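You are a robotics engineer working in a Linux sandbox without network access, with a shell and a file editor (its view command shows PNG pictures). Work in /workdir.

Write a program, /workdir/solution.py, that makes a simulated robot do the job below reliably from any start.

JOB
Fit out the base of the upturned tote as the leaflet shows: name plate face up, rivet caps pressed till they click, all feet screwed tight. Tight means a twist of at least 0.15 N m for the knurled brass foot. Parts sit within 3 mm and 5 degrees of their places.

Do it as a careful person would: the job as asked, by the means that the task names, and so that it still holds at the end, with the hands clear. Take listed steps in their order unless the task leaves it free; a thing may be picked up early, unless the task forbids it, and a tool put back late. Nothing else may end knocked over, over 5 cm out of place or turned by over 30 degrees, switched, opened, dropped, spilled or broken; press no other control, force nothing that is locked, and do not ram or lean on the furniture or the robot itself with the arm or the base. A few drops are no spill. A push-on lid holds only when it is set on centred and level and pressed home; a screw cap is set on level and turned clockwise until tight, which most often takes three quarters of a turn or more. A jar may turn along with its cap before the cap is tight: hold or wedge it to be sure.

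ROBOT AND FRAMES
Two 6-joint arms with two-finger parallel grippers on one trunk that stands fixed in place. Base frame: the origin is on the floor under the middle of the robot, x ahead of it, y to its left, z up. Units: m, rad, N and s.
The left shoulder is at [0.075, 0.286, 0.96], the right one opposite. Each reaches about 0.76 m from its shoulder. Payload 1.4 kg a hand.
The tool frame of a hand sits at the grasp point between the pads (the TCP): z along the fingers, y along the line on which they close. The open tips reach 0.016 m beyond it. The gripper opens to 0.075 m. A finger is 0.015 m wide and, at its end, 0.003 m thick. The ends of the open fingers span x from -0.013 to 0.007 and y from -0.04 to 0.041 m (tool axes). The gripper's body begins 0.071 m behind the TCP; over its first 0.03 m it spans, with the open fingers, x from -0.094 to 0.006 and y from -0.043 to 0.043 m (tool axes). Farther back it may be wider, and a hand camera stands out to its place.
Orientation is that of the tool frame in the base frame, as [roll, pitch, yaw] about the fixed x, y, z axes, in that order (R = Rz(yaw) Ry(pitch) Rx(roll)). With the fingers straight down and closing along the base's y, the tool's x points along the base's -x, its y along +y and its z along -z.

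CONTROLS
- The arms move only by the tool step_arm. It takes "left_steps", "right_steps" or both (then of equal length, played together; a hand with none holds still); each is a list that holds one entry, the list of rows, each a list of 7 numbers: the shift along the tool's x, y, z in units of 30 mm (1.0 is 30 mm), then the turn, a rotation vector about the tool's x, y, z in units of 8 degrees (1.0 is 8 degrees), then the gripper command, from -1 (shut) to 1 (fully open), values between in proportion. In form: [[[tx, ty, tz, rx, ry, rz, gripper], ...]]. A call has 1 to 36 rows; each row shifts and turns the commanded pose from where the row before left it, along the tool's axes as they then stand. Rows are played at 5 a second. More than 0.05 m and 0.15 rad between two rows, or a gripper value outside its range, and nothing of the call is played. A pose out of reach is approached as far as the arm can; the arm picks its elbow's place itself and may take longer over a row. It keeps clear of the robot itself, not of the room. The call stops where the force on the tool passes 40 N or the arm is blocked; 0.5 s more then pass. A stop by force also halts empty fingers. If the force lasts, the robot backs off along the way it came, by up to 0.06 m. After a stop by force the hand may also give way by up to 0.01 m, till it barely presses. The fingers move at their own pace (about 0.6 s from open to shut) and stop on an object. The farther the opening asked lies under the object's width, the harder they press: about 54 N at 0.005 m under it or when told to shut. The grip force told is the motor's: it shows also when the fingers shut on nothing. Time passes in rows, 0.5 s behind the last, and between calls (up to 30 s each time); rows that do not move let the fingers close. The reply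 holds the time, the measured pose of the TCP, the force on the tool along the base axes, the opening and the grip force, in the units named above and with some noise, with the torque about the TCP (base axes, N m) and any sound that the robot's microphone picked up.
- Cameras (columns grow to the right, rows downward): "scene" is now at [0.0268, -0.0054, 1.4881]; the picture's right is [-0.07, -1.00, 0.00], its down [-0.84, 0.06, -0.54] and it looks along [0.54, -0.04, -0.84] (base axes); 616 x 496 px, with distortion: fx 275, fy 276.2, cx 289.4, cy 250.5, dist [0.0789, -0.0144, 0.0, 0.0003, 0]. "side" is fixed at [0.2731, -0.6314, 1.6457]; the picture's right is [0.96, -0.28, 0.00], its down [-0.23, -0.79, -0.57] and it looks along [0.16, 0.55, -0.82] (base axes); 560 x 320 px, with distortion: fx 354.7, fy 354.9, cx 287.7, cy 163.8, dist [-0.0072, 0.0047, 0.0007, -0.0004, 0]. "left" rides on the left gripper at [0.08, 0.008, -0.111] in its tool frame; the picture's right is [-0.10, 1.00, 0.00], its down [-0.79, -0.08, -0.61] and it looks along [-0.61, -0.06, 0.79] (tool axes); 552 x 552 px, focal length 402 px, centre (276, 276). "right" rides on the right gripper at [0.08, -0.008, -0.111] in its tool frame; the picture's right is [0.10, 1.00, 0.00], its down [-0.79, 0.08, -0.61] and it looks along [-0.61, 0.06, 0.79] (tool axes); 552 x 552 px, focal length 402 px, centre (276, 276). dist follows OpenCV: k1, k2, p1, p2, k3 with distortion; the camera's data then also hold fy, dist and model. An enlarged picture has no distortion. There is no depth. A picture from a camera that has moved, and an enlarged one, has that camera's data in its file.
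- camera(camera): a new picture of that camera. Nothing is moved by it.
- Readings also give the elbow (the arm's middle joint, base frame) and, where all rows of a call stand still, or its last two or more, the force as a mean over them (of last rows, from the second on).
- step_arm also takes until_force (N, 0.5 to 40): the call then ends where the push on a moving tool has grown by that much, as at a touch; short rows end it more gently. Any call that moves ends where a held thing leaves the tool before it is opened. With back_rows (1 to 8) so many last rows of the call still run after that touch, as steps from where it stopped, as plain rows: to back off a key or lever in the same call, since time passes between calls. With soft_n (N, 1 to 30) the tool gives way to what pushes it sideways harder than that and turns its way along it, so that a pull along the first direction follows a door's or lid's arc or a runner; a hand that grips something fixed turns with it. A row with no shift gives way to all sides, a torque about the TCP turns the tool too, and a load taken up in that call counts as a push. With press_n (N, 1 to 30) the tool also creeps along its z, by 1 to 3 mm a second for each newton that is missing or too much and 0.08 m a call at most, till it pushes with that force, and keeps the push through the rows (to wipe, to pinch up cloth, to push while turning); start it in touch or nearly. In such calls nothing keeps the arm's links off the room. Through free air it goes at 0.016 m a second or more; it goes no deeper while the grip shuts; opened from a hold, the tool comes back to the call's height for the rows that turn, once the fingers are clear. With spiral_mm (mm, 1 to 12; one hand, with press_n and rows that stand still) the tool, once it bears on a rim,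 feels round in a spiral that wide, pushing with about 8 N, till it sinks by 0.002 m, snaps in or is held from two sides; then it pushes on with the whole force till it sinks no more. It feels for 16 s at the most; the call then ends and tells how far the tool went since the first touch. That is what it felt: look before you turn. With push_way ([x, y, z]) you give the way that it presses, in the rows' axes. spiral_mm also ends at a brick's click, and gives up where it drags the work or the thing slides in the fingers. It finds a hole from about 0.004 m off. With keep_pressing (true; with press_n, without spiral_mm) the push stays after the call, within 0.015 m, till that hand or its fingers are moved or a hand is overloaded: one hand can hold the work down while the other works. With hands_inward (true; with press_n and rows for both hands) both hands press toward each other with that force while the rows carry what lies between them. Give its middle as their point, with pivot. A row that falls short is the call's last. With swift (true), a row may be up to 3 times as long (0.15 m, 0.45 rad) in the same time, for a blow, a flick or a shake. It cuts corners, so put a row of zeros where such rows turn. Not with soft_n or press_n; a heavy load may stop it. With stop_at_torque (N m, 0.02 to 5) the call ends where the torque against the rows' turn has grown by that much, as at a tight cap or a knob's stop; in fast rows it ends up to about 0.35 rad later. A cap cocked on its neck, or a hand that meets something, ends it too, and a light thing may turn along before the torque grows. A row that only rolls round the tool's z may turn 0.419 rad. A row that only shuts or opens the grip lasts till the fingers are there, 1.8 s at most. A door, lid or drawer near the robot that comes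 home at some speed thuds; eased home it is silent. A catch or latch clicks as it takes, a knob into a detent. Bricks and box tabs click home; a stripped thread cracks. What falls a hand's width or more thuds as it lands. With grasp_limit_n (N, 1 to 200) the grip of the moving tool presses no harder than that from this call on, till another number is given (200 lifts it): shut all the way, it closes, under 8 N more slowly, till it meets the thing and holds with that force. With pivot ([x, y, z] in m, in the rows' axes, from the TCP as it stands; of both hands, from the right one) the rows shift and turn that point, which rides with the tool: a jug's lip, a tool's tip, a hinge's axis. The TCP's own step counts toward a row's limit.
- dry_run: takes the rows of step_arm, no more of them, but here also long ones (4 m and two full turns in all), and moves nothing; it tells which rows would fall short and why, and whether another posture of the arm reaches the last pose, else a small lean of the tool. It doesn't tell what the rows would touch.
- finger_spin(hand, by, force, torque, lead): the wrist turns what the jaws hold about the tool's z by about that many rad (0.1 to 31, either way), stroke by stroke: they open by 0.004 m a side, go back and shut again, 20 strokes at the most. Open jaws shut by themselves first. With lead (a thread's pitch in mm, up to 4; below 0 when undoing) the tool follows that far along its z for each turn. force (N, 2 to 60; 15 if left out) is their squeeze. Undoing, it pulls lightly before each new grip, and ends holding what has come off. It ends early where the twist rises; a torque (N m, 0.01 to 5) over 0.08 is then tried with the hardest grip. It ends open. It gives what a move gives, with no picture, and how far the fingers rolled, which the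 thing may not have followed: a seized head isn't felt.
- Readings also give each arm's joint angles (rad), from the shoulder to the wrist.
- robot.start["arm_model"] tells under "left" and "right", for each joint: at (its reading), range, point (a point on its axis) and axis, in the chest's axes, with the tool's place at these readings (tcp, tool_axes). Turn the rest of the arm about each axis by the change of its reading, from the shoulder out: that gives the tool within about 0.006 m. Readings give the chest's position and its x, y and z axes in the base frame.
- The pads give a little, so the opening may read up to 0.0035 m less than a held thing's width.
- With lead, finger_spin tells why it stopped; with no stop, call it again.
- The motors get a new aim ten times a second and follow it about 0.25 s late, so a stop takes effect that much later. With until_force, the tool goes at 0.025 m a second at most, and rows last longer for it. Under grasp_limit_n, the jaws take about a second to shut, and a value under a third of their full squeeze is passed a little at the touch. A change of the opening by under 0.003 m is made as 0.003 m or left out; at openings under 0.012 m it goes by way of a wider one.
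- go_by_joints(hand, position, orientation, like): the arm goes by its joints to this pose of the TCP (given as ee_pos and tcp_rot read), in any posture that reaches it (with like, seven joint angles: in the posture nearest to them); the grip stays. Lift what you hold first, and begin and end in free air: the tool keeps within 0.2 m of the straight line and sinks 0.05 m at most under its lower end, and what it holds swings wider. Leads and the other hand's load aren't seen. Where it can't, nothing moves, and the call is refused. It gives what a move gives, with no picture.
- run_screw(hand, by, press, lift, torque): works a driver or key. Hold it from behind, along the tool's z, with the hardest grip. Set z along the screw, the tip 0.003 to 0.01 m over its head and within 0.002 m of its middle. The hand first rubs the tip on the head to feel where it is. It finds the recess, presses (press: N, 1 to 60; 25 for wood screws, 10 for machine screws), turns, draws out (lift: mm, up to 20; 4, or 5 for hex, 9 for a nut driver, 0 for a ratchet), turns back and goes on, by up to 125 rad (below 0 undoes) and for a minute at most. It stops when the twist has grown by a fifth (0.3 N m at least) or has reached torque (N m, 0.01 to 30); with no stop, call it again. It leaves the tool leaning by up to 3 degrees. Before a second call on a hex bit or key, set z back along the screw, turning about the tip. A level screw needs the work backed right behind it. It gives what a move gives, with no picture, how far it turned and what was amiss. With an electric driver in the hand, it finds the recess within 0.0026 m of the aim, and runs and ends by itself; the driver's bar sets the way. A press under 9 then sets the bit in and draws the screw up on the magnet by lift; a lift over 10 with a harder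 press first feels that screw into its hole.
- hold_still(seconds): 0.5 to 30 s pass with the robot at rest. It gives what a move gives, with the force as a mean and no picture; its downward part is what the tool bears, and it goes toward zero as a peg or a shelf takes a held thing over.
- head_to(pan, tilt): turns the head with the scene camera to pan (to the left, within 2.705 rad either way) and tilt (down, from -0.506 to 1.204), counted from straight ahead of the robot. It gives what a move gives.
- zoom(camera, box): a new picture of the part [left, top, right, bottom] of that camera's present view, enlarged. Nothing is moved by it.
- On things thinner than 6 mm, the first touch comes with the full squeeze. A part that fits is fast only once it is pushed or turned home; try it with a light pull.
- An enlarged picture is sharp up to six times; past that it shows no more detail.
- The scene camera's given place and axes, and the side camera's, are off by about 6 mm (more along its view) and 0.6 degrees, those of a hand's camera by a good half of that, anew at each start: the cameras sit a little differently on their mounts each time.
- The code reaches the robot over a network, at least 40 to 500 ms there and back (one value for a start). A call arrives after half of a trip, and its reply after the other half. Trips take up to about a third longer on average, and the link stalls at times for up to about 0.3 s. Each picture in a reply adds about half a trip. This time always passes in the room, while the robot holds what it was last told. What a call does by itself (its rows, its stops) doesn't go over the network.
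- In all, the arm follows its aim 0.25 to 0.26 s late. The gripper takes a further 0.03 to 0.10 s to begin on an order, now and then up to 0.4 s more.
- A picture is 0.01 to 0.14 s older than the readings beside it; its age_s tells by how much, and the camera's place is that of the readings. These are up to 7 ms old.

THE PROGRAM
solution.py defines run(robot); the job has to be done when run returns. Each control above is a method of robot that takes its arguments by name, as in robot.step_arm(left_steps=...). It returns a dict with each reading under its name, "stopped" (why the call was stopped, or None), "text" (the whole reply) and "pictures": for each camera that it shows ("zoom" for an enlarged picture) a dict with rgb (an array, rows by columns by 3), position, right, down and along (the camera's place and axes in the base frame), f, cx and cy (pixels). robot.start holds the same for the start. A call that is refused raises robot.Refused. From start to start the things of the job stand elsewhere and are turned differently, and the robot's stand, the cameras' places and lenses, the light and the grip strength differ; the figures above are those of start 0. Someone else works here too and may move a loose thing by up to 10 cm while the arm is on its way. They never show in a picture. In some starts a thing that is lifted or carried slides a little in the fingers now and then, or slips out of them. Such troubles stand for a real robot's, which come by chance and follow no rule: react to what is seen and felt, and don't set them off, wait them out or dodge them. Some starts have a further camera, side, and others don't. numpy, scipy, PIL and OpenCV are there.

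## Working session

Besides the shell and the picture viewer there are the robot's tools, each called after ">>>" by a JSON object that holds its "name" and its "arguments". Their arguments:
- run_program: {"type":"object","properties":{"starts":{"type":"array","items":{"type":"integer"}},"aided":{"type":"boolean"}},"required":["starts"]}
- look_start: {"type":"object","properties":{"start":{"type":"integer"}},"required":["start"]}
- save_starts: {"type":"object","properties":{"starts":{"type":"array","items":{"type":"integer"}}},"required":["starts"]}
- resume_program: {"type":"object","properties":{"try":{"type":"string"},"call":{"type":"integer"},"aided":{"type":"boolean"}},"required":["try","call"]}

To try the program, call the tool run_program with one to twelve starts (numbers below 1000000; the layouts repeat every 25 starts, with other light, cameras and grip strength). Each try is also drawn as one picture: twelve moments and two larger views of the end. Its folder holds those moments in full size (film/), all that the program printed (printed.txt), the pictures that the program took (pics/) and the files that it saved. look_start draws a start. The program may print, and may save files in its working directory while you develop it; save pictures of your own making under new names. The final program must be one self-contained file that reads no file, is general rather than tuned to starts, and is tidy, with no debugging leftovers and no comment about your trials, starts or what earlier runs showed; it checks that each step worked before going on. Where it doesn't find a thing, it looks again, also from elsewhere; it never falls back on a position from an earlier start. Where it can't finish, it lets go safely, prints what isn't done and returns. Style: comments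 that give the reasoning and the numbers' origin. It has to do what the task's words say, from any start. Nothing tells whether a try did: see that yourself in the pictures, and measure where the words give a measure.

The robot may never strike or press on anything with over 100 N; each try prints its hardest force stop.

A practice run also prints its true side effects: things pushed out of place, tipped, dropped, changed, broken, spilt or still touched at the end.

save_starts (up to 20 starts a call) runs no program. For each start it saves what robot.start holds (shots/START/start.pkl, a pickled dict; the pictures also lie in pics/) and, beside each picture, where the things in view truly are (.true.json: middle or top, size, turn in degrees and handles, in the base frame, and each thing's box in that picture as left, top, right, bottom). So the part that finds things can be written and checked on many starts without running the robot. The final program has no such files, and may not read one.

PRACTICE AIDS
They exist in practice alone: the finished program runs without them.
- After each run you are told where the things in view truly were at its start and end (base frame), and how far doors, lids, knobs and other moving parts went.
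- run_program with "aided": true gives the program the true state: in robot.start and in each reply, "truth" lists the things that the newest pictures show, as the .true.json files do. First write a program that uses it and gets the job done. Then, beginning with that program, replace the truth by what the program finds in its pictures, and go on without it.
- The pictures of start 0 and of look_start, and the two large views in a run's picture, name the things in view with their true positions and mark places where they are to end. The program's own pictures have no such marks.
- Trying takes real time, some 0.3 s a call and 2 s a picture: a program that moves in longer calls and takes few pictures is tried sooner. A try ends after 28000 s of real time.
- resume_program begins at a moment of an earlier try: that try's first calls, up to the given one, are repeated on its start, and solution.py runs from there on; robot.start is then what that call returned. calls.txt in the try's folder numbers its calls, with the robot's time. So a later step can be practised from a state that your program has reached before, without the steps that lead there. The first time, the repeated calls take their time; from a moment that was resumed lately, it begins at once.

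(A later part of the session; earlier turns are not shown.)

```bash
cd /workdir; wc -l src/*.py dev/*.py; cat src/a_geom.py src/b_dims.py src/c_view.py
```

```text
    77 src/a_geom.py
    24 src/b_dims.py
   215 src/c_view.py
   217 src/d_arm.py
    59 src/e_rig.py
   108 src/f_move.py
   185 src/g_parts.py
   329 src/h_bench.py
   164 src/i_hands.py
   226 src/i_survey.py
   114 src/j_work.py
    95 dev/common.py
    23 dev/db.py
    26 dev/t1.py
    19 dev/t10.py
    32 dev/t11.py
    22 dev/t12.py
    11 dev/t13.py
    25 dev/t2.py
    19 dev/t3.py
    29 dev/t4.py
    24 dev/t5.py
    20 dev/t6.py
    14 dev/t7.py
    10 dev/t8.py
    10 dev/t9.py
  2097 total
import functools
import itertools

import cv2
import numpy as np
from scipy.optimize import least_squares
from scipy.spatial.transform import Rotation

HANDS = ("left", "right")
UP = np.array([0.0, 0.0, 1.0])
rad = np.radians


def vec(*values):
    return np.array(values, float)


def norm(v):
    return float(np.linalg.norm(v))


def unit(v):
    return np.asarray(v, float) / np.linalg.norm(v)


def rot(rotvec):
    return cv2.Rodrigues(np.asarray(rotvec, float))[0]


def rot_z(angle):
    return rot([0.0, 0.0, angle])


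def rotvec(R):
    return Rotation.from_matrix(R).as_rotvec()


def frame(R=None, p=(0.0, 0.0, 0.0)):
    T = np.eye(4)
    if R is not None:
        T[:3, :3] = R
    T[:3, 3] = p
    return T


def flat(x, y, z, yaw):
    """A level frame."""
    return frame(rot_z(yaw), (x, y, z))


def inv(T):
    return frame(T[:3, :3].T, -T[:3, :3].T @ T[:3, 3])


def apply(T, points):
    return np.asarray(points, float) @ T[:3, :3].T + T[:3, 3]


def nudge(x):
    """The small motion of a 6-vector: shift, then rotation vector."""
    return frame(rot(x[3:6]), x[:3])


def unnudge(T):
    return np.r_[T[:3, 3], rotvec(T[:3, :3])]


def shifted(T, by):
    return frame(T[:3, :3], T[:3, 3] + by)


def heading(T):
    return float(np.arctan2(T[1, 0], T[0, 0]))


def wrap(angle, period=2 * np.pi):
    return (angle + period / 2) % period - period / 2


# ---------------------------------------------------------------------------------------------------------------
# Sizes of the bench, the kit and the hand (m), measured in enlarged pictures. Where things stand is always looked up.
# ---------------------------------------------------------------------------------------------------------------
TABLE_Z = 0.740
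BOARD_Z = 0.749
REST_Z = 0.757                      # top of the slats on which the plate and the runners wait
TOTE_Z = 0.8745                     # leather face of the tote; the tote's frame lies in its middle, x along its length
BOARD_HALF = vec(0.370, 0.150)
MAT_HALF = vec(0.368, 0.1458)       # the blue mat on the board
TOTE_HALF = vec(0.120, 0.060)
PLINTH_HALF = vec(0.135, 0.078)     # the wooden plate under the tote
STITCH_HALF = vec(0.1142, 0.0545)   # the white seam round the leather face
STUDS = [vec(x, y, 0.0) for x in (0.086, -0.086) for y in (0.037, -0.037)]
POSTS = [vec(x, 0.0, 0.0) for x in (0.031, -0.031)]
# In the board's frame (x along it to the robot's right): the four slats, and the room behind it that the leaflet takes.
FIXTURES = ([(0.245 + x, 0.075, (0.005, 0.025), REST_Z) for x in (-0.02, 0.02)]
            + [(-0.255 + x, 0.045, (0.005, 0.068), REST_Z) for x in (-0.059, 0.059)] + [(0, 0.45, (0.6, 0.2), 1.03)])

JAW_OPEN = 0.075
TIP_Z = 0.016                       # the fingers end this far beyond the TCP
TIP_CORNER = vec(0.007, 0.0016, 0.0135)  # corner of a fingertip nearest to the camera; y counts from the pad's face
DOWN = np.diag([-1.0, 1.0, -1.0])   # fingers down, camera on the robot's side


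# ---------------------------------------------------------------------------------------------------------------
# Pictures
# ---------------------------------------------------------------------------------------------------------------
class View:
    """One picture, its camera, and colour maps that shadows hardly change.

    blue   = log(B/R): about -0.8 on leather, -0.5 on wood, 0 on grey things, +0.25 on the mat.
    yellow = log(G/R) - 0.42 blue: near 0 on all of those and 0.1 to 0.25 on brass.
    """

    def __init__(self, picture):
        self.rgb = np.asarray(picture["rgb"])
        axes = np.array([picture["right"], picture["down"], picture["along"]], float).T
        self.told = frame(Rotation.from_matrix(axes).as_matrix(), picture["position"])
        self.T = self.told              # replaced by the calibrated pose where there is one
        self.f = float(picture["f"])
        self.focal = vec(self.f, picture.get("fy", self.f))
        self.centre = vec(picture["cx"], picture["cy"]) - 0.5
        self.dist = np.array(picture.get("dist", np.zeros(5)), float)
        smooth = np.log(cv2.GaussianBlur(self.rgb.astype(np.float32) + 4, (0, 0), 0.7))
        self.light = smooth.mean(2)
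        self.blue = smooth[..., 2] - smooth[..., 0]
        self.yellow = smooth[..., 1] - smooth[..., 0] - 0.42 * self.blue
        self.hidden = np.zeros(self.light.shape, np.uint8)

    def balance(self, cast):
        """Takes out the camera's colour cast."""
        self.blue, self.yellow = self.blue - np.float32(cast[0]), self.yellow - np.float32(cast[1])

    def pixels(self, X):
        """Pixels of points in the camera's frame."""
        n = X[..., :2] / np.maximum(X[..., 2:], 1e-3)
        if self.dist.any():
            k1, k2, _, _, k3 = self.dist
            r2 = np.minimum((n ** 2).sum(-1, keepdims=True), 3.0)
            n = n * (1 + r2 * (k1 + r2 * (k2 + r2 * k3)))
        return n * self.focal + self.centre

    def project(self, points):
        return self.pixels(apply(inv(self.T), points))

    def rays(self, uv):
        """Directions through pixels, in the camera's frame, scaled to z = 1."""
        n = (np.asarray(uv, float) - self.centre) / self.focal
        if self.dist.any():
            n = cv2.undistortPoints(n.reshape(-1, 1, 2), np.eye(3), self.dist).reshape(n.shape)
        return np.concatenate([n, np.ones_like(n[..., :1])], -1)

    def on_level(self, uv, z):
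        """Where the rays through pixels meet the height z."""
        d = self.rays(uv) @ self.T[:3, :3].T
        return self.T[:3, 3] + d * (z - self.T[2, 3]) / np.minimum(d[..., 2:], -1e-3)

    def sample(self, image, uv):
        """Values of a map at a grid of pixels; NaN outside the picture."""
        uv = uv.astype(np.float32)
        return cv2.remap(image, uv[..., 0], uv[..., 1], cv2.INTER_LINEAR,
                         borderMode=cv2.BORDER_CONSTANT, borderValue=(np.nan,) * 4)


class Rectangle:
    """A level rectangle of known size and height whose sides can be followed in a picture."""

    def __init__(self, half, z, pitch, response):
        self.z, self.pitch, self.response = z, pitch, response
        # Middle, direction, outward normal and half length of each side.
        self.sides = ([(vec(0, s * half[1], 0), vec(1, 0, 0), vec(0, s, 0), half[0]) for s in (1, -1)]
                      + [(vec(s * half[0], 0, 0), vec(0, 1, 0), vec(s, 0, 0), half[1]) for s in (1, -1)])
        self.points = np.array([(side, *(middle + t * along)) for side, (middle, along, _, length) in enumerate(self.sides)
                                for t in np.arange(-length, length, 6 * pitch)])

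    def marks(self, view, C, reach, slant):
        """Points on the sides as rows (side, x/z, y/z). C is the rectangle's supposed pose in the camera. The strip
        round each side is laid flat and searched for the best straight line within reach (m) and slant (rad)."""
        marks = []
        step = self.pitch * (0.2 if reach < 0.006 else 0.5)
        for side, (middle, along, out, half) in enumerate(self.sides):
            t = np.arange(-half + 0.004, half - 0.004, self.pitch)
            width = reach + half * slant + 6 * self.pitch
            d = np.arange(-width, width, step)
            X = apply(C, middle + t[:, None, None] * along + d[None, :, None] * out)
            uv = np.where(X[..., 2:] > 0.03, view.pixels(X), -9)
            shown = view.sample(1 - view.hidden.astype(np.float32), uv) > 0.99
            maps = [cv2.blur(np.nan_to_num(view.sample(image, uv)), (1, 5)) for image in (view.blue, view.yellow, view.light)]
            margin = round(4 * self.pitch / step)
            shown = cv2.erode(shown.astype(np.uint8), np.ones((5, 2 * margin + 1)), borderValue=0) > 0
            response = np.where(shown, self.response(*maps, lambda image, by: np.roll(image, -round(by / step), 1)), 0)
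            best = (1.2, None, None)    # about ten rows of a clear line
            for s in np.arange(-slant, slant + 1e-9, step / half):
                shear = np.float32([[1, s * self.pitch / step, s * t[0] / step], [0, 1, 0]])
                score = cv2.warpAffine(np.minimum(response, 0.25).astype(np.float32), shear, response.shape[::-1],
                                       flags=cv2.INTER_LINEAR | cv2.WARP_INVERSE_MAP).sum(0) * (np.abs(d) <= reach)
                if score.max() > best[0]:
                    best = (score.max(), s, d[score.argmax()])
            if best[1] is None:
                continue
            near = np.abs(d[None] - best[2] - best[1] * t[:, None]) < 2 * self.pitch
            weight = response ** 2 * near * (shown | ~near).all(1, keepdims=True)
            for i in range(0, len(t), 6):
                w = weight[i:i + 6]
                if (w.max(1) > 0.04 ** 2).sum() >= 4:
                    X = apply(C, middle + (along * (w.sum(1) @ t[i:i + 6]) + out * (w.sum(0) @ d)) / w.sum())
                    marks.append((side, X[0] / X[2], X[1] / X[2]))
        return np.array(marks).reshape(-1, 3)

    def errors(self, marks, C, f):
        """Pixel distances of the marks from the sides, if the rectangle lies at C."""
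        lines = np.array([np.cross(apply(C, middle), C[:3, :3] @ along) for middle, along, _, _ in self.sides])
        lines = (lines / np.linalg.norm(lines[:, :2], axis=1)[:, None])[marks[:, 0].astype(int)]
        return ((lines[:, :2] * marks[:, 1:]).sum(1) + lines[:, 2]) * f

    def information(self, marks, C, f):
        """The information matrix of the pose C, for a small motion in the camera's axes. A mark is good to 0.2 px, but
        a whole view to no better than 0.3 mm and 0.1 degrees, which is what the calibration leaves unexplained."""
        errors = self.errors(marks, C, f)
        J = np.array([self.errors(marks, nudge(d * 1e-6) @ C, f) - errors for d in np.eye(6)]).T / 1e-6 / 0.2
        return np.linalg.inv(np.linalg.inv(J.T @ J + np.eye(6)) + np.diag(np.r_[[0.0003] * 3, rad([0.1] * 3)] ** 2))

    def fit(self, view, C, reach=0.008):
        """The pose in the camera, its information matrix and the number of sides seen; or None."""
        doubt = np.r_[[reach / 2] * 3, [reach * 2] * 3]
        x = np.zeros(6)
        for window in [reach] * (reach > 0.012) + [min(reach, 0.008), 0.002]:
            marks = self.marks(view, nudge(x) @ C, window, window / self.sides[0][3] * 0.8)
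            if len(marks) < 8:
                return None
            x = least_squares(lambda x: np.r_[self.errors(marks, nudge(x) @ C, view.f) / 0.2, x / doubt], x,
                              x_scale=doubt, loss="soft_l1", f_scale=2, max_nfev=30).x
        C = nudge(x) @ C
        marks = marks[np.abs(self.errors(marks, C, view.f)) < 0.6]
        seen = np.bincount(marks[:, 0].astype(int), minlength=4) >= 4
        marks = marks[seen[marks[:, 0].astype(int)]]
        return (C, self.information(marks, C, view.f), int(seen.sum())) if seen.any() else None


def seam_response(blue, yellow, light, beyond):
    """A pale ridge with the same leather on both flanks."""
    flanks = np.array([beyond(blue, by) for by in (0.0024, -0.0024, 0.0036, -0.0036)])
    leather = (flanks.max(0) < -0.35) & (np.ptp(flanks, axis=0) < 0.17) & (np.abs(yellow) < 0.13)
    return np.maximum(blue - flanks.max(0) - 0.03, 0) * leather


def mat_response(blue, yellow, light, beyond):
    """A step from the blue mat to wood, which is lighter than the runners and less yellow than brass."""
    inner, outer = ([beyond(image, by) for image in (blue, yellow, light)] for by in (-0.005, 0.005))
    mat_to_wood = (inner[0] > -0.1) & (inner[0] - outer[0] > 0.3) & (outer[2] > inner[2] - 0.1) & (outer[1] - inner[1] < 0.09)
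    return np.maximum(beyond(blue, -0.001) - beyond(blue, 0.001) - 0.03, 0) * mat_to_wood


SEAM = Rectangle(STITCH_HALF, TOTE_Z, 0.001, seam_response)
MAT = Rectangle(MAT_HALF, BOARD_Z, 0.002, mat_response)


def aim_at_mat(view, C):
    """The turn of the camera, within 8 degrees, that best lays the mat's sides (at C) on steps from blue to wood."""
    inner, outer = (apply(C, [p + by * MAT.sides[int(side)][2] for side, *p in MAT.points]) for by in (-0.012, 0.012))
    blue = cv2.GaussianBlur(np.clip(view.blue, -0.3, 0.1), (0, 0), view.f / 150) + np.where(view.hidden, np.nan, 0).astype(np.float32)
    turns = rad(np.array(list(itertools.product(np.arange(-8, 8.1, 0.7), np.arange(-8, 8.1, 0.7), np.arange(-7, 7.1, 1.4)))))
    R = Rotation.from_rotvec(turns).as_matrix().transpose(0, 2, 1)
    score = np.nansum(view.sample(blue, view.pixels(inner @ R)) - view.sample(blue, view.pixels(outer @ R)), 1)
    return frame(rot(turns[np.argmax(score - 60 * (turns ** 2).sum(1))]))


def fingertips(view, M, width):
    """Rays to the corners of both fingertips, or None unless both stand dark against plain wood or leather."""
    rays = []
    for side in (-1, 1):
        u, v = view.pixels(apply(M, TIP_CORNER * (1, side, 1) + (0, side * width / 2, 0))).round().astype(int)
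        patch = view.rgb[v - 28:v + 36, u - 30:u + 30, 0].astype(np.float32)
        patch = cv2.resize(cv2.GaussianBlur(patch, (0, 0), 0.5), None, fx=8, fy=8, interpolation=cv2.INTER_CUBIC)
        finger, ground = np.percentile(patch, (4, 60))
        dark = cv2.morphologyEx((patch < (finger + ground) / 2).astype(np.uint8), cv2.MORPH_OPEN, np.ones((9, 9)))
        _, labels = cv2.connectedComponents(dark)
        if ground < 1.7 * finger or not labels[-1].any():
            return None
        rows, columns = np.nonzero(labels == np.bincount(labels[-1][labels[-1] > 0]).argmax())
        top, middle = rows.min(), int(columns[rows < rows.min() + 16].mean())
        if top < 56 or not 56 < middle < patch.shape[1] - 56 or top > len(patch) - 56 or (rows < top + 24).sum() > 1400:
            return None
        beyond = patch[top - 56:top - 20, middle - 56:middle + 56]
        if beyond.min() < 0.75 * beyond.max() or view.blue[v - 28 + (top - 36) // 8, u - 30 + middle // 8] > -0.25:
            return None
        # The edge lies halfway between the brightness of the finger and that of the ground just beyond it.
        window = patch[top - 32:top + 48, middle - 48:middle + 48]
        rows, columns = np.nonzero(window < (np.median(beyond) + np.percentile(window, 5)) / 2)
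        tip = vec(middle - 48 + columns[rows < rows.min() + 16].mean() + 0.5, top - 32 + rows.min()) / 8 - 0.5
        rays.append(view.rays(tip + (u - 30, v - 28)))
    return np.array(rays)


def patches(view, image, z, half, pitch):
    """Yields (contrast, pose) of the level rectangles at the height z that stand out most in a map, best first. The
    contrast is taken against the most similar of the four neighbouring strips, so that corners and bands count little."""
    middle, reach = vec(0.45, -0.07, z), 0.62
    grid = middle + np.stack(np.meshgrid(*[np.arange(-reach, reach, pitch)] * 2, [0.0]), -1)[:, :, 0]
    uv = np.where(apply(inv(view.T), grid)[..., 2:] > 0.03, view.project(grid), -9)
    level = np.nan_to_num(view.sample(np.where(view.hidden, 0, image).astype(np.float32), uv))
    (a, b), rim = np.round(half / pitch).astype(int), int(np.ceil((0.003 + 0.1 * half[1]) / pitch))
    best, yaws = np.full(level.shape, -np.inf), np.zeros(level.shape)
    for yaw in np.arange(-180, 0, 2) if a > b else [0]:
        turn = cv2.getRotationMatrix2D((reach / pitch,) * 2, float(yaw), 1)
        turned = cv2.warpAffine(level, turn, level.shape)
        sides, ends = cv2.blur(turned, (2 * a + 1, 2 * rim + 1)), cv2.blur(turned, (2 * rim + 1, 2 * b + 1))
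        around = np.max([np.roll(strips, way * (n + rim + 2), axis) for way in (-1, 1)
                         for strips, n, axis in ((sides, b, 0), (ends, a, 1))], 0)
        contrast = cv2.warpAffine(cv2.blur(turned, (2 * a + 1, 2 * b + 1)) - around, turn, level.shape, flags=cv2.WARP_INVERSE_MAP)
        yaws, best = np.where(contrast > best, rad(yaw), yaws), np.maximum(contrast, best)
    best[(np.abs(grid - middle)[..., :2] > (0.35, 0.6 - half[0])).any(-1)] = -np.inf
    while True:
        at = np.unravel_index(best.argmax(), best.shape)
        T = flat(*grid[at], yaws[at])
        yield best[at], T
        best[(np.abs(apply(inv(T), grid)[..., :2]) < 1.5 * half + 0.004).all(-1)] = -np.inf
```

```bash
cd /workdir; cat src/d_arm.py src/e_rig.py
```

```text
# ---------------------------------------------------------------------------------------------------------------
# Arms: kinematics, and calibration against the bench
# ---------------------------------------------------------------------------------------------------------------
JOINTS = [0, 1, 3, 4, 5, 6]         # the third of the seven readings is a dummy


def adjoint(T):
    """Carries a small motion (shift, turn) from the frame of T into the frame that T is given in."""
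    R, p = T[:3, :3], T[:3, 3]
    return np.block([[R, np.cross(p, R.T).T], [np.zeros((3, 3)), R]])


class Arm:
    """One arm. "Read" poses and angles are those of the motors; "true" ones have the calibrated error added.

    The error has 16 terms: six joint offsets, the sag per N m of the three pitch joints, the play of the first joint,
    and six for how the camera sits on the hand.
    """
    PRIOR = np.r_[np.zeros(6), rad([0.03, 0.2, 0.3, -0.12]), np.zeros(6)]
    SPREAD = np.r_[rad([1.0, 1.0, 2.5, 2.5, 2.5, 3.0]), rad([0.08, 0.3, 0.4, 0.04]), 0.004, 0.004, 0.008, rad([0.3] * 3)]
    STIFFNESS = vec(80, 80, 75, 11, 10, 10)     # N m/rad, from the force readings against the lag of each joint

    def __init__(self, start, hand, view):
        model = start["arm_model"][hand]
        chest = frame(np.array(start["chest axes"], float).T, start["chest position"])
        self.hand = hand
        self.at = np.array(model["at"])[JOINTS]
        self.limits = np.array(model["range"])[JOINTS].T
        self.limits[0, 2] = 0.45        # the elbow is straight at 0.24, and near there it moves wildly for small steps
        self.points = apply(chest, np.array(model["point"])[JOINTS])
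        self.axes = np.array([unit(chest[:3, :3] @ a) for a in np.array(model["axis"])[JOINTS]])
        self.tool_at = chest @ frame(Rotation.from_matrix(np.array(model["tool_axes"]).T).as_matrix(), model["tcp"])
        self.base = self.points[0]
        self.error = self.PRIOR.copy()
        self.way = 0.0                  # the way the first joint last turned, which takes up its play
        self.q = None
        self.command = None             # joint angles asked of it while it bears on something
        self.note(start)
        self.jaw = min(self.width, JAW_OPEN) if start[hand + "_grasp_force"] < 5 else 0.0
        self.mount = inv(self.read) @ view.told
        self.lens = view.f, len(view.rgb)

    def note(self, reply):
        q = np.array(reply[self.hand + "_joint angles"])[JOINTS]
        if self.q is not None:
            self.way = float(np.clip(self.way + (q[0] - self.q[0]) / abs(self.PRIOR[9]), -1, 1))
        self.q = q
        self.read = frame(Rotation.from_euler("xyz", reply[self.hand + "_tcp_rot"]).as_matrix(), reply[self.hand + "_ee_pos"])
        self.width = reply[self.hand + "_width"]
        self.squeeze = reply[self.hand + "_grasp_force"]
        self.force = np.array(reply.get(self.hand + "_mean force", reply[self.hand + "_wrist_force"]), float)
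        self.torque = np.array(reply[self.hand + "_torque"], float)

    def chain(self, q):
        """The tool's pose, and a point and the axis of each joint."""
        R, p = np.eye(3), np.zeros(3)
        points, axes = np.empty((6, 3)), np.empty((6, 3))
        for i in range(6):
            points[i], axes[i] = R @ self.points[i] + p, R @ self.axes[i]
            R = R @ rot(self.axes[i] * (q[i] - self.at[i]))
            p = points[i] - R @ self.points[i]
        return frame(R, p) @ self.tool_at, points, axes

    def error_map(self, q, way):
        """The matrix that turns the first ten error terms into errors of the joint angles."""
        tool, points, axes = self.chain(q)
        masses = [(1.2, (points[1] + points[2]) / 2), (1.0, (points[2] + points[3]) / 2),
                  (1.5, apply(tool, (-0.044, 0, -0.14)))]      # rough; the sag terms take up the scale
        B = np.eye(6, 10)
        for j in (1, 2, 3):
            moment = sum(m * (c - points[j]) for m, c in masses[j - 1:]) * 9.81
            B[j, 5 + j] = moment[0] * axes[j, 1] - moment[1] * axes[j, 0]
        B[0, 9] = way
        return B

    def true_angles(self, q, way=0.0):
        return q + self.error_map(q, way) @ self.error[:10]

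    def true_pose(self, q, way=0.0):
        return self.chain(self.true_angles(q, way))[0]

    @property
    def correction(self):
        """Takes read poses near the present one to true poses."""
        return self.true_pose(self.q, self.way) @ inv(self.chain(self.q)[0])

    @property
    def tool(self):
        return self.correction @ self.read

    @property
    def camera_in_tool(self):
        return self.mount @ nudge(self.error[10:])

    def give(self, q, point, force, torque=(0, 0, 0)):
        """How far the command must lie beyond the joint angles q for the hand to exert a force at a point."""
        _, points, axes = self.chain(self.true_angles(q))
        return (np.cross(axes, point - points) @ force + axes @ torque) / self.STIFFNESS

    def solve(self, T, seed=None, margin=0.04):
        """Read joint angles that put the tool truly at T, or None if they lie within margin of a joint's end."""
        if seed is None:
            azimuth = np.arctan2(*(T[:3, 3] - 0.2 * T[:3, 2] - self.base)[1::-1])
            seed = vec(azimuth * self.axes[0, 2], 0.6, 1.4, 1.0, np.pi / 2, 0.0)
            tool, _, axes = self.chain(seed)
            own_x = tool[:3, :3].T @ T[:3, 0]
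            seed[5] = np.clip(np.arctan2(own_x[1], own_x[0]) * (axes[5] @ tool[:3, 2]), -2, 2)
        q = np.array(seed, float)
        low, high = self.limits[0] + margin, self.limits[1] - margin
        last = np.inf
        for i in range(30):
            if i < 8:
                offset = self.true_angles(q) - q
            tool, points, axes = self.chain(q + offset)
            miss = np.r_[T[:3, 3] - tool[:3, 3], 0.3 * cv2.Rodrigues(T[:3, :3] @ tool[:3, :3].T)[0].ravel()]
            if norm(miss) < 3e-5:
                return q
            if i > 4 and norm(miss) > 0.93 * last:
                return None
            last = norm(miss)
            J = np.vstack([np.cross(axes, tool[:3, 3] - points).T, 0.3 * axes.T])
            step = np.linalg.solve(J.T @ J + 1e-6 * np.eye(6), J.T @ miss)
            q = np.clip(q + step * min(1.0, 0.5 / np.abs(step).max()), low, high)
        return None


def stance_at(arm, q, way=0.0):
    """What the error of a hand's camera depends on."""
    return arm, arm.error_map(q, way), q


class Calibration:
    """Fits both arms' errors, the scene camera's error and the places of the mat and the tote to all views of them and
    of the fingertips. Both are level rectangles of known size, so a view of either gives the camera's pose against it.

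    The unknowns, in order: 16 for each arm, 6 for the scene camera, and x, y and yaw for the mat and for the tote.
    """
    TARGETS = (MAT, SEAM)
    SPREAD = np.r_[Arm.SPREAD, Arm.SPREAD, 0.005, 0.005, 0.012, rad([0.5] * 3), [0.05, 0.05, 0.2] * 2]
    COLUMNS = {"left": slice(0, 16), "right": slice(16, 32)}

    def __init__(self, arms):
        self.arms = arms
        self.scene = np.zeros(6)
        self.places = np.zeros((2, 3))
        self.covariance = np.diag(self.SPREAD ** 2)
        self.views = []
        self.tips = []

    def place(self, i):
        x, y, yaw = self.places[i]
        return flat(x, y, self.TARGETS[i].z, yaw)

    def camera(self, view):
        """The true pose of a picture's camera."""
        if view.stance is None:
            return view.told @ nudge(self.scene)
        arm, B, q = view.stance
        return arm.chain(q + B @ arm.error[:10])[0] @ inv(arm.chain(q)[0]) @ view.told @ nudge(arm.error[10:])

    @staticmethod
    def sensitivity(stance, camera):
        """How a hand's camera moves, in its own axes, with each of the arm's error terms."""
        arm, B, q = stance
        _, points, axes = arm.chain(q + B @ arm.error[:10])
        return np.c_[adjoint(inv(camera)) @ np.vstack([np.cross(points, axes).T, axes.T]) @ B, np.eye(6)]

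    def measure(self, view, *reaches):
        """Finds the mat and the seam in a picture, each within its reach of where it should be (0: not at all)."""
        view.T, view.fits = self.camera(view), []
        for i, reach in enumerate(reaches):
            C = inv(view.T) @ self.place(i)
            fit = reach and self.TARGETS[i].fit(view, aim_at_mat(view, C) @ C if reach > 0.02 else C, reach)
            if fit:
                view.fits.append((i, *fit))
        if view not in self.views:
            self.views.append(view)

    def update(self):
        """Three Gauss-Newton rounds. A view that fits badly counts for little."""
        prior = np.r_[Arm.PRIOR, Arm.PRIOR, np.zeros(6), self.places.ravel()]
        z = np.r_[self.arms["left"].error, self.arms["right"].error, self.scene, self.places.ravel()]
        for slack in (400, 100, 25):
            rows, misses = [], []
            for view in self.views:
                view.T = self.camera(view)
                for i, C, information, _ in view.fits:
                    x, y, _ = self.places[i]
                    J = np.zeros((6, len(z)))
                    J[:, 38 + 3 * i:41 + 3 * i] = adjoint(inv(view.T)) @ np.array(
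                        [[1, 0, 0, 0, 0, 0], [0, 1, 0, 0, 0, 0], [y, -x, 0, 0, 0, 1]], float).T
                    if view.stance is None:
                        J[:, 32:38] = -np.eye(6)
                    else:
                        J[:, self.COLUMNS[view.stance[0].hand]] = -self.sensitivity(view.stance, view.T)
                    weight = np.linalg.cholesky(information).T
                    rows.append(weight @ J)
                    misses.append(weight @ unnudge(inv(view.T) @ self.place(i) @ inv(C)))
            for arm, width, rays in self.tips:
                for side, ray in zip((-1, 1), rays):
                    X = apply(inv(arm.camera_in_tool), TIP_CORNER * (1, side, 1) + (0, side * width / 2, 0))
                    across = np.c_[np.eye(2), -ray[:2]] / 0.00015
                    J = np.zeros((2, len(z)))
                    J[:, self.COLUMNS[arm.hand]][:, 10:] = across @ np.c_[-np.eye(3), np.cross(X, np.eye(3)).T]
                    rows.append(J)
                    misses.append(across @ X)
            self.misfits = [norm(miss) for miss in misses]
            trust = [1 / np.sqrt(1 + misfit ** 2 / slack) for misfit in self.misfits]
            J = np.vstack([np.diag(1 / self.SPREAD)] + [t * row for t, row in zip(trust, rows)])
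            miss = np.concatenate([(z - prior) / self.SPREAD] + [t * miss for t, miss in zip(trust, misses)])
            self.covariance = np.linalg.inv(J.T @ J)
            z = z - self.covariance @ J.T @ miss
            for hand, columns in self.COLUMNS.items():
                self.arms[hand].error = z[columns]
            self.scene, self.places = z[32:38], z[38:].reshape(2, 3)


# ---------------------------------------------------------------------------------------------------------------
# The robot's controls
# ---------------------------------------------------------------------------------------------------------------
class Rig:
    """Thin layer over the robot: keeps the arms' readings, turns poses into rows, and gives calibrated views."""

    def __init__(self, robot):
        self.robot = robot
        pictures = {hand: robot.start["pictures"].get(hand) or robot.camera(camera=hand)["pictures"][hand] for hand in HANDS}
        self.arms = {hand: Arm(robot.start, hand, View(pictures[hand])) for hand in HANDS}
        self.calibration = Calibration(self.arms)
        self.casts = {}                 # each camera's colour cast, once it has seen the mat
        self.reply = robot.start
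        self.snapped = False            # set by the sound of a cap going home

    def call(self, control, **arguments):
        self.reply = getattr(self.robot, control)(**arguments)
        sounds = "".join(self.reply["text"].lower().split("heard")[1:])
        self.snapped = self.snapped or "snap" in sounds or "click" in sounds
        for arm in self.arms.values():
            if arm.hand + "_ee_pos" in self.reply:
                arm.note(self.reply)
        return self.reply

    def play(self, arm, path, jaws=None, **options):
        """Steps the commanded pose as the path steps from its first pose. Returns why it stopped, or None."""
        rows = []
        for i in range(1, len(path)):
            step = unnudge(inv(path[i - 1]) @ path[i])
            arm.jaw = arm.jaw if jaws is None else jaws[i - 1]
            rows.append([*map(float, step[:3] / 0.03), *map(float, step[3:] / rad(8)), 2 * float(arm.jaw) / JAW_OPEN - 1])
        for i in range(0, len(rows), 36):
            stopped = self.call("step_arm", **{arm.hand + "_steps": [rows[i:i + 36]]}, **options)["stopped"]
            if stopped:
                return stopped
        return None

    def look(self, camera, box=None):
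        if box is None:
            view = View(self.robot.camera(camera=camera)["pictures"][camera])
        else:
            view = View(self.robot.zoom(camera=camera, box=[int(b) for b in box])["pictures"]["zoom"])
        view.balance(self.casts.get(camera, (0, 0)))
        view.stance = None
        if camera in self.arms:
            arm = self.arms[camera]
            view.stance = stance_at(arm, arm.q, arm.way)
            view.hidden = finger_mask(view, inv(arm.camera_in_tool), arm.width)
        view.T = self.calibration.camera(view)
        return view


def line(A, B, step=0.03, turn=0.12):
    """Poses from A to B, both included, with the TCP on a straight line."""
    shift, spin = B[:3, 3] - A[:3, 3], rotvec(A[:3, :3].T @ B[:3, :3])
    n = max(1, int(np.ceil(max(norm(shift) / step, norm(spin) / turn) - 1e-9)))
    return [frame(A[:3, :3] @ rot(spin * i / n), A[:3, 3] + shift * i / n) for i in range(n + 1)]
```

```bash
cd /workdir; cat src/f_move.py src/g_parts.py
```

```text
# ---------------------------------------------------------------------------------------------------------------
# Free room, and moves through it
# ---------------------------------------------------------------------------------------------------------------
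class Trouble(Exception):
    """A step did not come out as it should."""


def attitude(yaw, lean=0.0, tilt=0.0):
    """A hand that points down with its camera behind it as seen along yaw. Lean turns it about the closing line, so
    that the fingers point ahead and the camera sinks; tilt lifts one finger against the other."""
    return rot_z(yaw) @ rot([tilt, 0, 0]) @ rot([0, -lean, 0]) @ DOWN


@functools.lru_cache(maxsize=None)
def hand_hull(width):
    """Balls (x, y, z, radius) on the outside of the hand, in the tool's frame."""
    balls = []
    for side in (-1, 1):
        for z in np.arange(TIP_Z, -0.05, -0.007):
            back = np.interp(z, (-0.047, -0.030, TIP_Z), (-0.085, -0.045, -0.006))
            thick = np.interp(z, (-0.040, TIP_Z), (0.035, 0.003))
            across = np.linspace(0, thick, 2 + int(thick / 0.015))
            balls += [(x, side * (width / 2 + y), z, 0) for x in (back, 0.007) for y in across]
            balls += [(x, side * (width / 2 + y), z, 0) for x in np.arange(-0.001, back, -0.014) for y in (0, thick)]
        rail = max(0.050, width / 2 + 0.035)
        balls += [(x, side * y, z, 0) for x, z in ((-0.094, -0.055), (-0.094, -0.085), (0.006, -0.055), (0.006, -0.085))
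                  for y in np.linspace(0.006, rail, 5)]
        balls += [(x, side * rail, z, 0) for x in np.linspace(-0.077, -0.011, 5) for z in (-0.055, -0.085)]
    balls += [(-0.044, 0, z, 0.034) for z in (-0.10, -0.13)]
    balls += [(0.083, 0, -0.113, 0.023), (0.05, 0, -0.113, 0.010), (0.02, 0, -0.113, 0.010)]     # camera and its rod
    return np.array(balls)


def arm_hull(arm, q, width, load=(), caution=0.0):
    """Balls round the hand, what it carries (balls in the tool's frame), the wrist and the forearm.

    The fingertips are placed by sight, so errors grow with the distance from them: the balls grow by caution times that.
    """
    tool, joints, _ = arm.chain(arm.true_angles(q))
    hand = np.vstack([hand_hull(round(width, 3)), *load])
    links = [joints[4], joints[5]] + [joints[3] + (joints[2] - joints[3]) * t for t in np.linspace(0, 1, 5)]
    from_tips = np.r_[np.minimum(TIP_Z - hand[:, 2], 0.12), [0.12] * len(links)]
    radii = np.r_[hand[:, 3], [0.048] * len(links)] + caution * from_tips
    return np.c_[np.vstack([apply(tool, hand[:, :3]), links]), radii]


def box(T, half, low, high):
    """An upright box round the level frame T, from the height low to high, as (frame's inverse, half sizes)."""
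    return inv(flat(T[0, 3], T[1, 3], (low + high) / 2, heading(T))), vec(half[0], half[1], (high - low) / 2)


def gap(balls, boxes):
    """The least distance between balls and boxes; below zero where they overlap."""
    frames, halves = np.array([b[0] for b in boxes]), np.array([b[1] for b in boxes])
    beyond = np.abs(balls[:, :3] @ frames[:, :3, :3].transpose(0, 2, 1) + frames[:, None, :3, 3]) - halves[:, None]
    distance = np.sqrt((np.maximum(beyond, 0) ** 2).sum(2)) + np.minimum(beyond.max(2), 0)
    return float((distance - balls[:, 3]).min())


# The robot's own deck, and side walls that keep the arms over the bench.
FENCE = [box(flat(-0.06, 0, 0, 0), (0.20, 0.45), 0.5, 0.91),
         box(flat(0.4, 0.76, 0, 0), (1.0, 0.2), 0.5, 1.6), box(flat(0.4, -0.92, 0, 0), (1.0, 0.2), 0.5, 1.6)]


def raised(arm, q, height):
    """Joint angles with the TCP straight over its place at q, the hand leaning outward as far as reach demands."""
    T = arm.true_pose(q)
    if T[2, 3] >= height:
        return q
    outward = np.cross(unit((T[:3, 3] - arm.base) * (1, 1, 0)), UP)
    for lean in rad(np.arange(0, 50, 6)):
        found = arm.solve(frame(rot(outward * lean) @ T[:3, :3], (T[0, 3], T[1, 3], height)), q)
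        if found is not None:
            return found
    return None


def joint_path(stations):
    """Even joint steps through the stations, small enough for one row each."""
    path = [stations[0]]
    for a, b in zip(stations, stations[1:]):
        d = np.abs(b - a)
        n = int(np.ceil(max((d @ (0.6, 0.6, 0.45, 0.25, 0.2, 0.05)) / 0.045, (d[[0, 4, 5]].sum() + abs(sum((b - a)[1:4]))) / 0.13)))
        path += [a + (b - a) * i / n for i in range(1, n + 1)]
    return path


def plan_route(arm, goal, boxes, width, load=()):
    """The lowest joint path to the goal that keeps 25 mm clear (near its ends: as clear as they are), or None."""
    ends = [(arm.true_pose(q)[:3, 3], gap(arm_hull(arm, q, width, load), boxes)) for q in (arm.q, goal)]

    def free(q):
        tcp = arm.true_pose(q)[:3, 3]
        wanted = min([0.025] + [room - 0.003 + 0.1 * norm(tcp - end) for end, room in ends])
        return gap(arm_hull(arm, q, width, load), boxes) >= wanted

    for height in (0.0, 0.80, 0.84, 0.92, 0.95, 0.98, 1.01, 1.05):
        over = [raised(arm, q, height) for q in (arm.q, goal)]
        if over[0] is None or over[1] is None:
            continue
        halfway = [raised(arm, q, (end[2] + height) / 2) for q, (end, _) in zip((arm.q, goal), ends)]
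        stations = [q for q in (arm.q, halfway[0], over[0], over[1], halfway[1], goal) if q is not None]
        path = joint_path(stations)
        if all(free(q) for q in path[1:-1]):
            return path
    return None


# ---------------------------------------------------------------------------------------------------------------
# The parts, and fitting their outlines to pictures
# ---------------------------------------------------------------------------------------------------------------
def ring(radius, z, x=0.0, y=0.0, n=32):
    angles = np.arange(n) * 2 * np.pi / n
    return np.c_[x + radius * np.cos(angles), y + radius * np.sin(angles), np.full(n, z)]


class Kind:
    """A kind of part. Its frame lies in the middle of its underside, with x along its length."""

    def __init__(self, name, corners, rims, colour, spread, holes=(), face=None):
        self.name = name
        self.corners = np.vstack(corners)       # their convex hull is the part's shape
        self.shown = np.vstack(face or corners)     # and this is what stands out of it in a picture
        self.half, self.height = self.corners[:, :2].max(0), self.corners[:, 2].max()
        self.band = self.corners[self.corners[:, 1] > self.half[1] - 1e-6, 2].max()    # height of its straight side
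        self.rims = rims                        # circles (radius, z, x) that show while their face is toward the camera
        self.colour, self.spread = vec(*colour), vec(*spread)   # of (blue, yellow)
        self.holes = [vec(x, 0, 0) for x in holes]
        self.round = not holes

    def likeness(self, blue, yellow):
        d = (np.stack([blue, yellow], -1) - self.colour) / self.spread
        return 1 / (1 + (d ** 2).sum(-1) ** 2)


def slab(length, width, corner, *heights):
    return [ring(corner, z, sx * (length / 2 - corner), sy * (width / 2 - corner), 16)
            for sx in (-1, 1) for sy in (-1, 1) for z in heights]


def turned(*profile):
    return [ring(radius, z, n=48) for radius, z in profile]


FOOT = Kind("foot", turned((0.011, 0), (0.011, 0.0097), (0.0092, 0.013), (0.0054, 0.0157)), [(0.004, 0, 0), (0.0108, 0, 0)],
            (-1.0, 0.19), (0.75, 0.14))
CAP = Kind("cap", turned((0.007, 0), (0.007, 0.0077), (0.005, 0.010)), [(0.005, 0.010, 0), (0.0037, 0, 0), (0.007, 0, 0)],
           (0.0, 0.0), (0.2, 0.07))
STUD = Kind("stud", turned((0.003, 0), (0.003, 0.0112), (0.002, 0.0128)), [(0.002, 0.0128, 0)], (0, 0), (1, 1))
POST = Kind("post", turned((0.0025, 0), (0.0025, 0.0074), (0.0016, 0.0091)), [(0.0016, 0.0091, 0)], (0, 0), (1, 1))
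# The plate's polished sides mirror what it lies over, so only its face can be told from that.
PLATE = Kind("plate", slab(0.082, 0.024, 0.005, 0, 0.003), [(0.0033, 0.003, x) for x in (0.031, -0.031)],
             (-0.9, 0.17), (0.55, 0.11), (0.031, -0.031), slab(0.082, 0.024, 0.005, 0.0025))
RUNNER = Kind("runner", slab(0.204, 0.026, 0.008, 0, 0.005), [(0.0037, z, x) for x in (0.086, -0.086) for z in (0, 0.005)],
              (-0.42, -0.11), (0.3, 0.07), (0.086, -0.086))


def finger_mask(view, M, width):
    """The pixels that the fingers and their rail hide. M: the tool in the camera."""
    mask = np.zeros(view.light.shape, np.uint8)
    balls = hand_hull(round(width, 3))
    solid = balls[(balls[:, 3] == 0) & (balls[:, 2] > -0.06), :3]
    for block in (solid[(solid[:, 1] > 0) & (solid[:, 2] > -0.05)], solid[(solid[:, 1] < 0) & (solid[:, 2] > -0.05)],
                  solid[solid[:, 2] < -0.05]):
        cv2.fillConvexPoly(mask, cv2.convexHull(view.pixels(apply(M, block)).round().astype(np.int32)), 1)
    return cv2.dilate(mask, np.ones((int(view.f / 130) * 2 + 1,) * 2))


def outline(kind, view, C):
    """Points (part's frame) on the part's outline and round its holes, and the way out of the part in the picture."""
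    loops = [kind.shown[cv2.convexHull(view.pixels(apply(C, kind.shown)).astype(np.float32), returnPoints=False)[:, 0]]]
    eye = inv(C)[:3, 3]
    loops += [ring(radius, z, x, n=48) for radius, z, x in kind.rims if unit(eye - (x, 0, z))[2] * (1 if z else -1) > 0.1]
    points, normals, rims = [], [], []
    for i, loop in enumerate(loops):
        loop = np.vstack([loop, loop[:1]])
        uv = view.pixels(apply(C, loop))
        steps = np.diff(uv, axis=0)
        length = np.r_[0, np.cumsum(np.linalg.norm(steps, axis=1) + 1e-9)]
        at = (np.arange(n := (24 if i else 48) if kind.round else (12 if i else 120)) + 0.5) / n * length[-1]
        k = np.searchsorted(length, at) - 1
        t = ((at - length[k]) / np.diff(length)[k])[:, None]
        depth = apply(C, loop)[:, 2:]
        t = t * depth[k] / (t * depth[k] + (1 - t) * depth[k + 1])      # even in the picture, not on the part
        across = steps[k, ::-1] * (1, -1) / np.diff(length)[k, None]
        outward = np.sign(((uv[k] - uv.mean(0)) * across).sum(1, keepdims=True)) * (-1 if i else 1)
        points.append(loop[k] * (1 - t) + loop[k + 1] * t)
        normals.append(across * outward)
        rims.append(np.full(n, i > 0))
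    return np.vstack(points), np.vstack(normals), np.concatenate(rims)


def edge_profiles(kind, view, uv, normals, rims, offsets):
    """How much each place along each normal looks like the part's edge; NaN where it is hidden."""
    grid = uv[:, None] + offsets[None, :, None] * normals[:, None]
    blur = max(1.0, view.f / 800)
    at = {d: [view.sample(image, grid + d * blur * normals[:, None]) for image in (view.blue, view.yellow, view.light)]
          for d in (-2, -0.7, 0.7, 2)}
    change = np.sqrt(sum((w * (a - b)) ** 2 for w, a, b in zip((1, 3, 1 if kind.round else 0.4), at[-0.7], at[0.7])))
    if not kind.round:                  # the round parts mirror their surroundings, so any sharp edge may be theirs
        leaving = kind.likeness(*at[-2][:2]) - kind.likeness(*at[2][:2])
        change *= np.clip(np.where(rims[:, None], np.maximum(leaving, 2 * (at[-2][2] - at[2][2])), leaving), 0, 1)
    return change + view.sample(np.where(view.hidden, np.nan, 0).astype(np.float32), grid)


def fit_outline(kind, view, T, covariance, reach):
    """Fits a part near the pose T, searching reach (m) to each side of its outline. Returns the pose, its covariance
    and the share of the visible outline that was found where it should be.

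    A seventh unknown lets all edges lie up to 0.04 mm too far out or in, so that size is not trusted blindly for depth.
    """
    C0 = inv(view.T) @ T
    root = np.diag(np.full(7, 0.00004))
    root[:6, :6] = np.linalg.cholesky(covariance + 1e-14 * np.eye(6))
    u = np.zeros(7)
    for stage, window in enumerate((reach, 0.0015, 0.0008, 0.0005)):
        C = C0 @ nudge(root @ u)
        points, normals, rims = outline(kind, view, C)
        uv, scale = view.pixels(apply(C, points)), view.f / max(C[2, 3], 0.05)
        window = max(window * scale, 2.0)
        offsets = np.linspace(-1.5, 1.5, 61) * window
        profiles = edge_profiles(kind, view, uv, normals, rims, offsets)
        shown = np.isfinite(profiles[:, 27:34]).all(1)
        profiles, expected = np.nan_to_num(profiles), np.zeros(len(uv))
        if stage == 0:                  # first the shift in the picture that suits the whole outline best
            shifts = np.array(list(itertools.product(np.linspace(-window, window, 31), repeat=2)))
            index = np.round(shifts @ normals.T / window * 20 + 30).astype(int)
            soft = np.sqrt(cv2.GaussianBlur(profiles, (7, 1), 0))
            expected = normals @ shifts[soft[np.arange(len(uv)), index].sum(1).argmax()]
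            window = max(0.4 * window, 2.0)
        weighted = profiles * np.exp(-0.5 * ((offsets - expected[:, None]) / window) ** 2)
        near_peak = np.abs(offsets - offsets[weighted.argmax(1), None])
        crest = np.where(near_peak < max(1.5, view.f / 600, 1.1 * (offsets[1] - offsets[0])), profiles, 0) ** 2
        found = (weighted.max(1) > 0.02) & shown
        if found.sum() < 10:
            return T, covariance, 0.0
        edges = uv + normals * (crest @ offsets / (crest.sum(1) + 1e-12))[:, None]

        def misses(u):
            return ((view.pixels(apply(C0 @ nudge(root @ u), points)) - edges) * normals).sum(1) + root[6] @ u * scale

        J = np.array([misses(u + 0.01 * d) - misses(u) for d in np.eye(7)]).T / 0.01
        for _ in range(6):              # Gauss-Newton with Cauchy weights; four neighbouring points count as one
            miss = misses(u)
            noise = max(0.0001 * scale, 0.3, np.median(np.abs(miss[found])))
            weights = found / (noise ** 2 + miss ** 2) / 4
            information = J.T @ (J * weights[:, None]) + np.eye(7)
            u = u - np.linalg.solve(information, J.T @ (weights * miss) + u)
    share = (found & (np.abs(misses(u)) < max(0.0004 * scale, 0.7))).sum() / max(shown.sum(), len(uv) / 3)
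    return T @ nudge(root @ u), (root @ np.linalg.inv(information) @ root.T)[:6, :6], float(share)


def evidence(kind, view, T):
    """How well a picture bears out the pose T: +1 for an outline that is sharp all round and -1 for none, and as much
    again for the rims, which tell apart postures that have the same outline. Shadows and sheen are not sharp."""
    C = inv(view.T) @ T
    points, normals, rims = outline(kind, view, C)
    offsets = max(0.7, 0.0003 * view.f / max(C[2, 3], 0.05)) * np.arange(-4, 4.1, 0.5)
    profiles = edge_profiles(kind, view, view.pixels(apply(C, points)), normals, rims, offsets)
    sharp = profiles[:, 6:11].max(1) - 1.3 * np.maximum(profiles[:, :4].mean(1), profiles[:, -4:].mean(1))
    return float(np.nansum(np.clip(sharp / 0.03, 0, 2) - 1) / (~rims).sum())


class Thing:
    """A part, or the tote: its pose T, and the covariance of a small motion in its own axes."""

    def __init__(self, kind, T, *doubt):
        self.kind, self.T, self.covariance = kind, T, np.zeros((6, 6))
        self.loosen(*doubt)

    def loosen(self, shift=0.0, height=0.0, tilt=0.0, spin=0.0):
        """Adds doubt: level shift, height, tilt, and spin about the vertical."""
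        R = np.kron(np.eye(2), self.T[:3, :3])
        self.covariance = self.covariance + R.T @ np.diag(vec(shift, shift, height, tilt, tilt, spin) ** 2 + 1e-12) @ R

    def refine(self, view, reach, least=0.6, feature=None):
        """Takes in a picture of the thing, or of a feature (kind, pose) on it, if enough of the outline fits."""
        kind, at = feature or (self.kind, np.eye(4))
        into, back = adjoint(inv(at)), adjoint(at)
        T, covariance, share = fit_outline(kind, view, self.T @ at, into @ self.covariance @ into.T, reach)
        if share >= least:
            self.T, self.covariance = T @ inv(at), back @ covariance @ back.T
        return share >= least

    @property
    def tilt(self):
        return float(np.arccos(np.clip(self.T[2, 2], -1, 1)))

    @property
    def middle(self):
        return apply(self.T, (0, 0, self.kind.band / 2))
```

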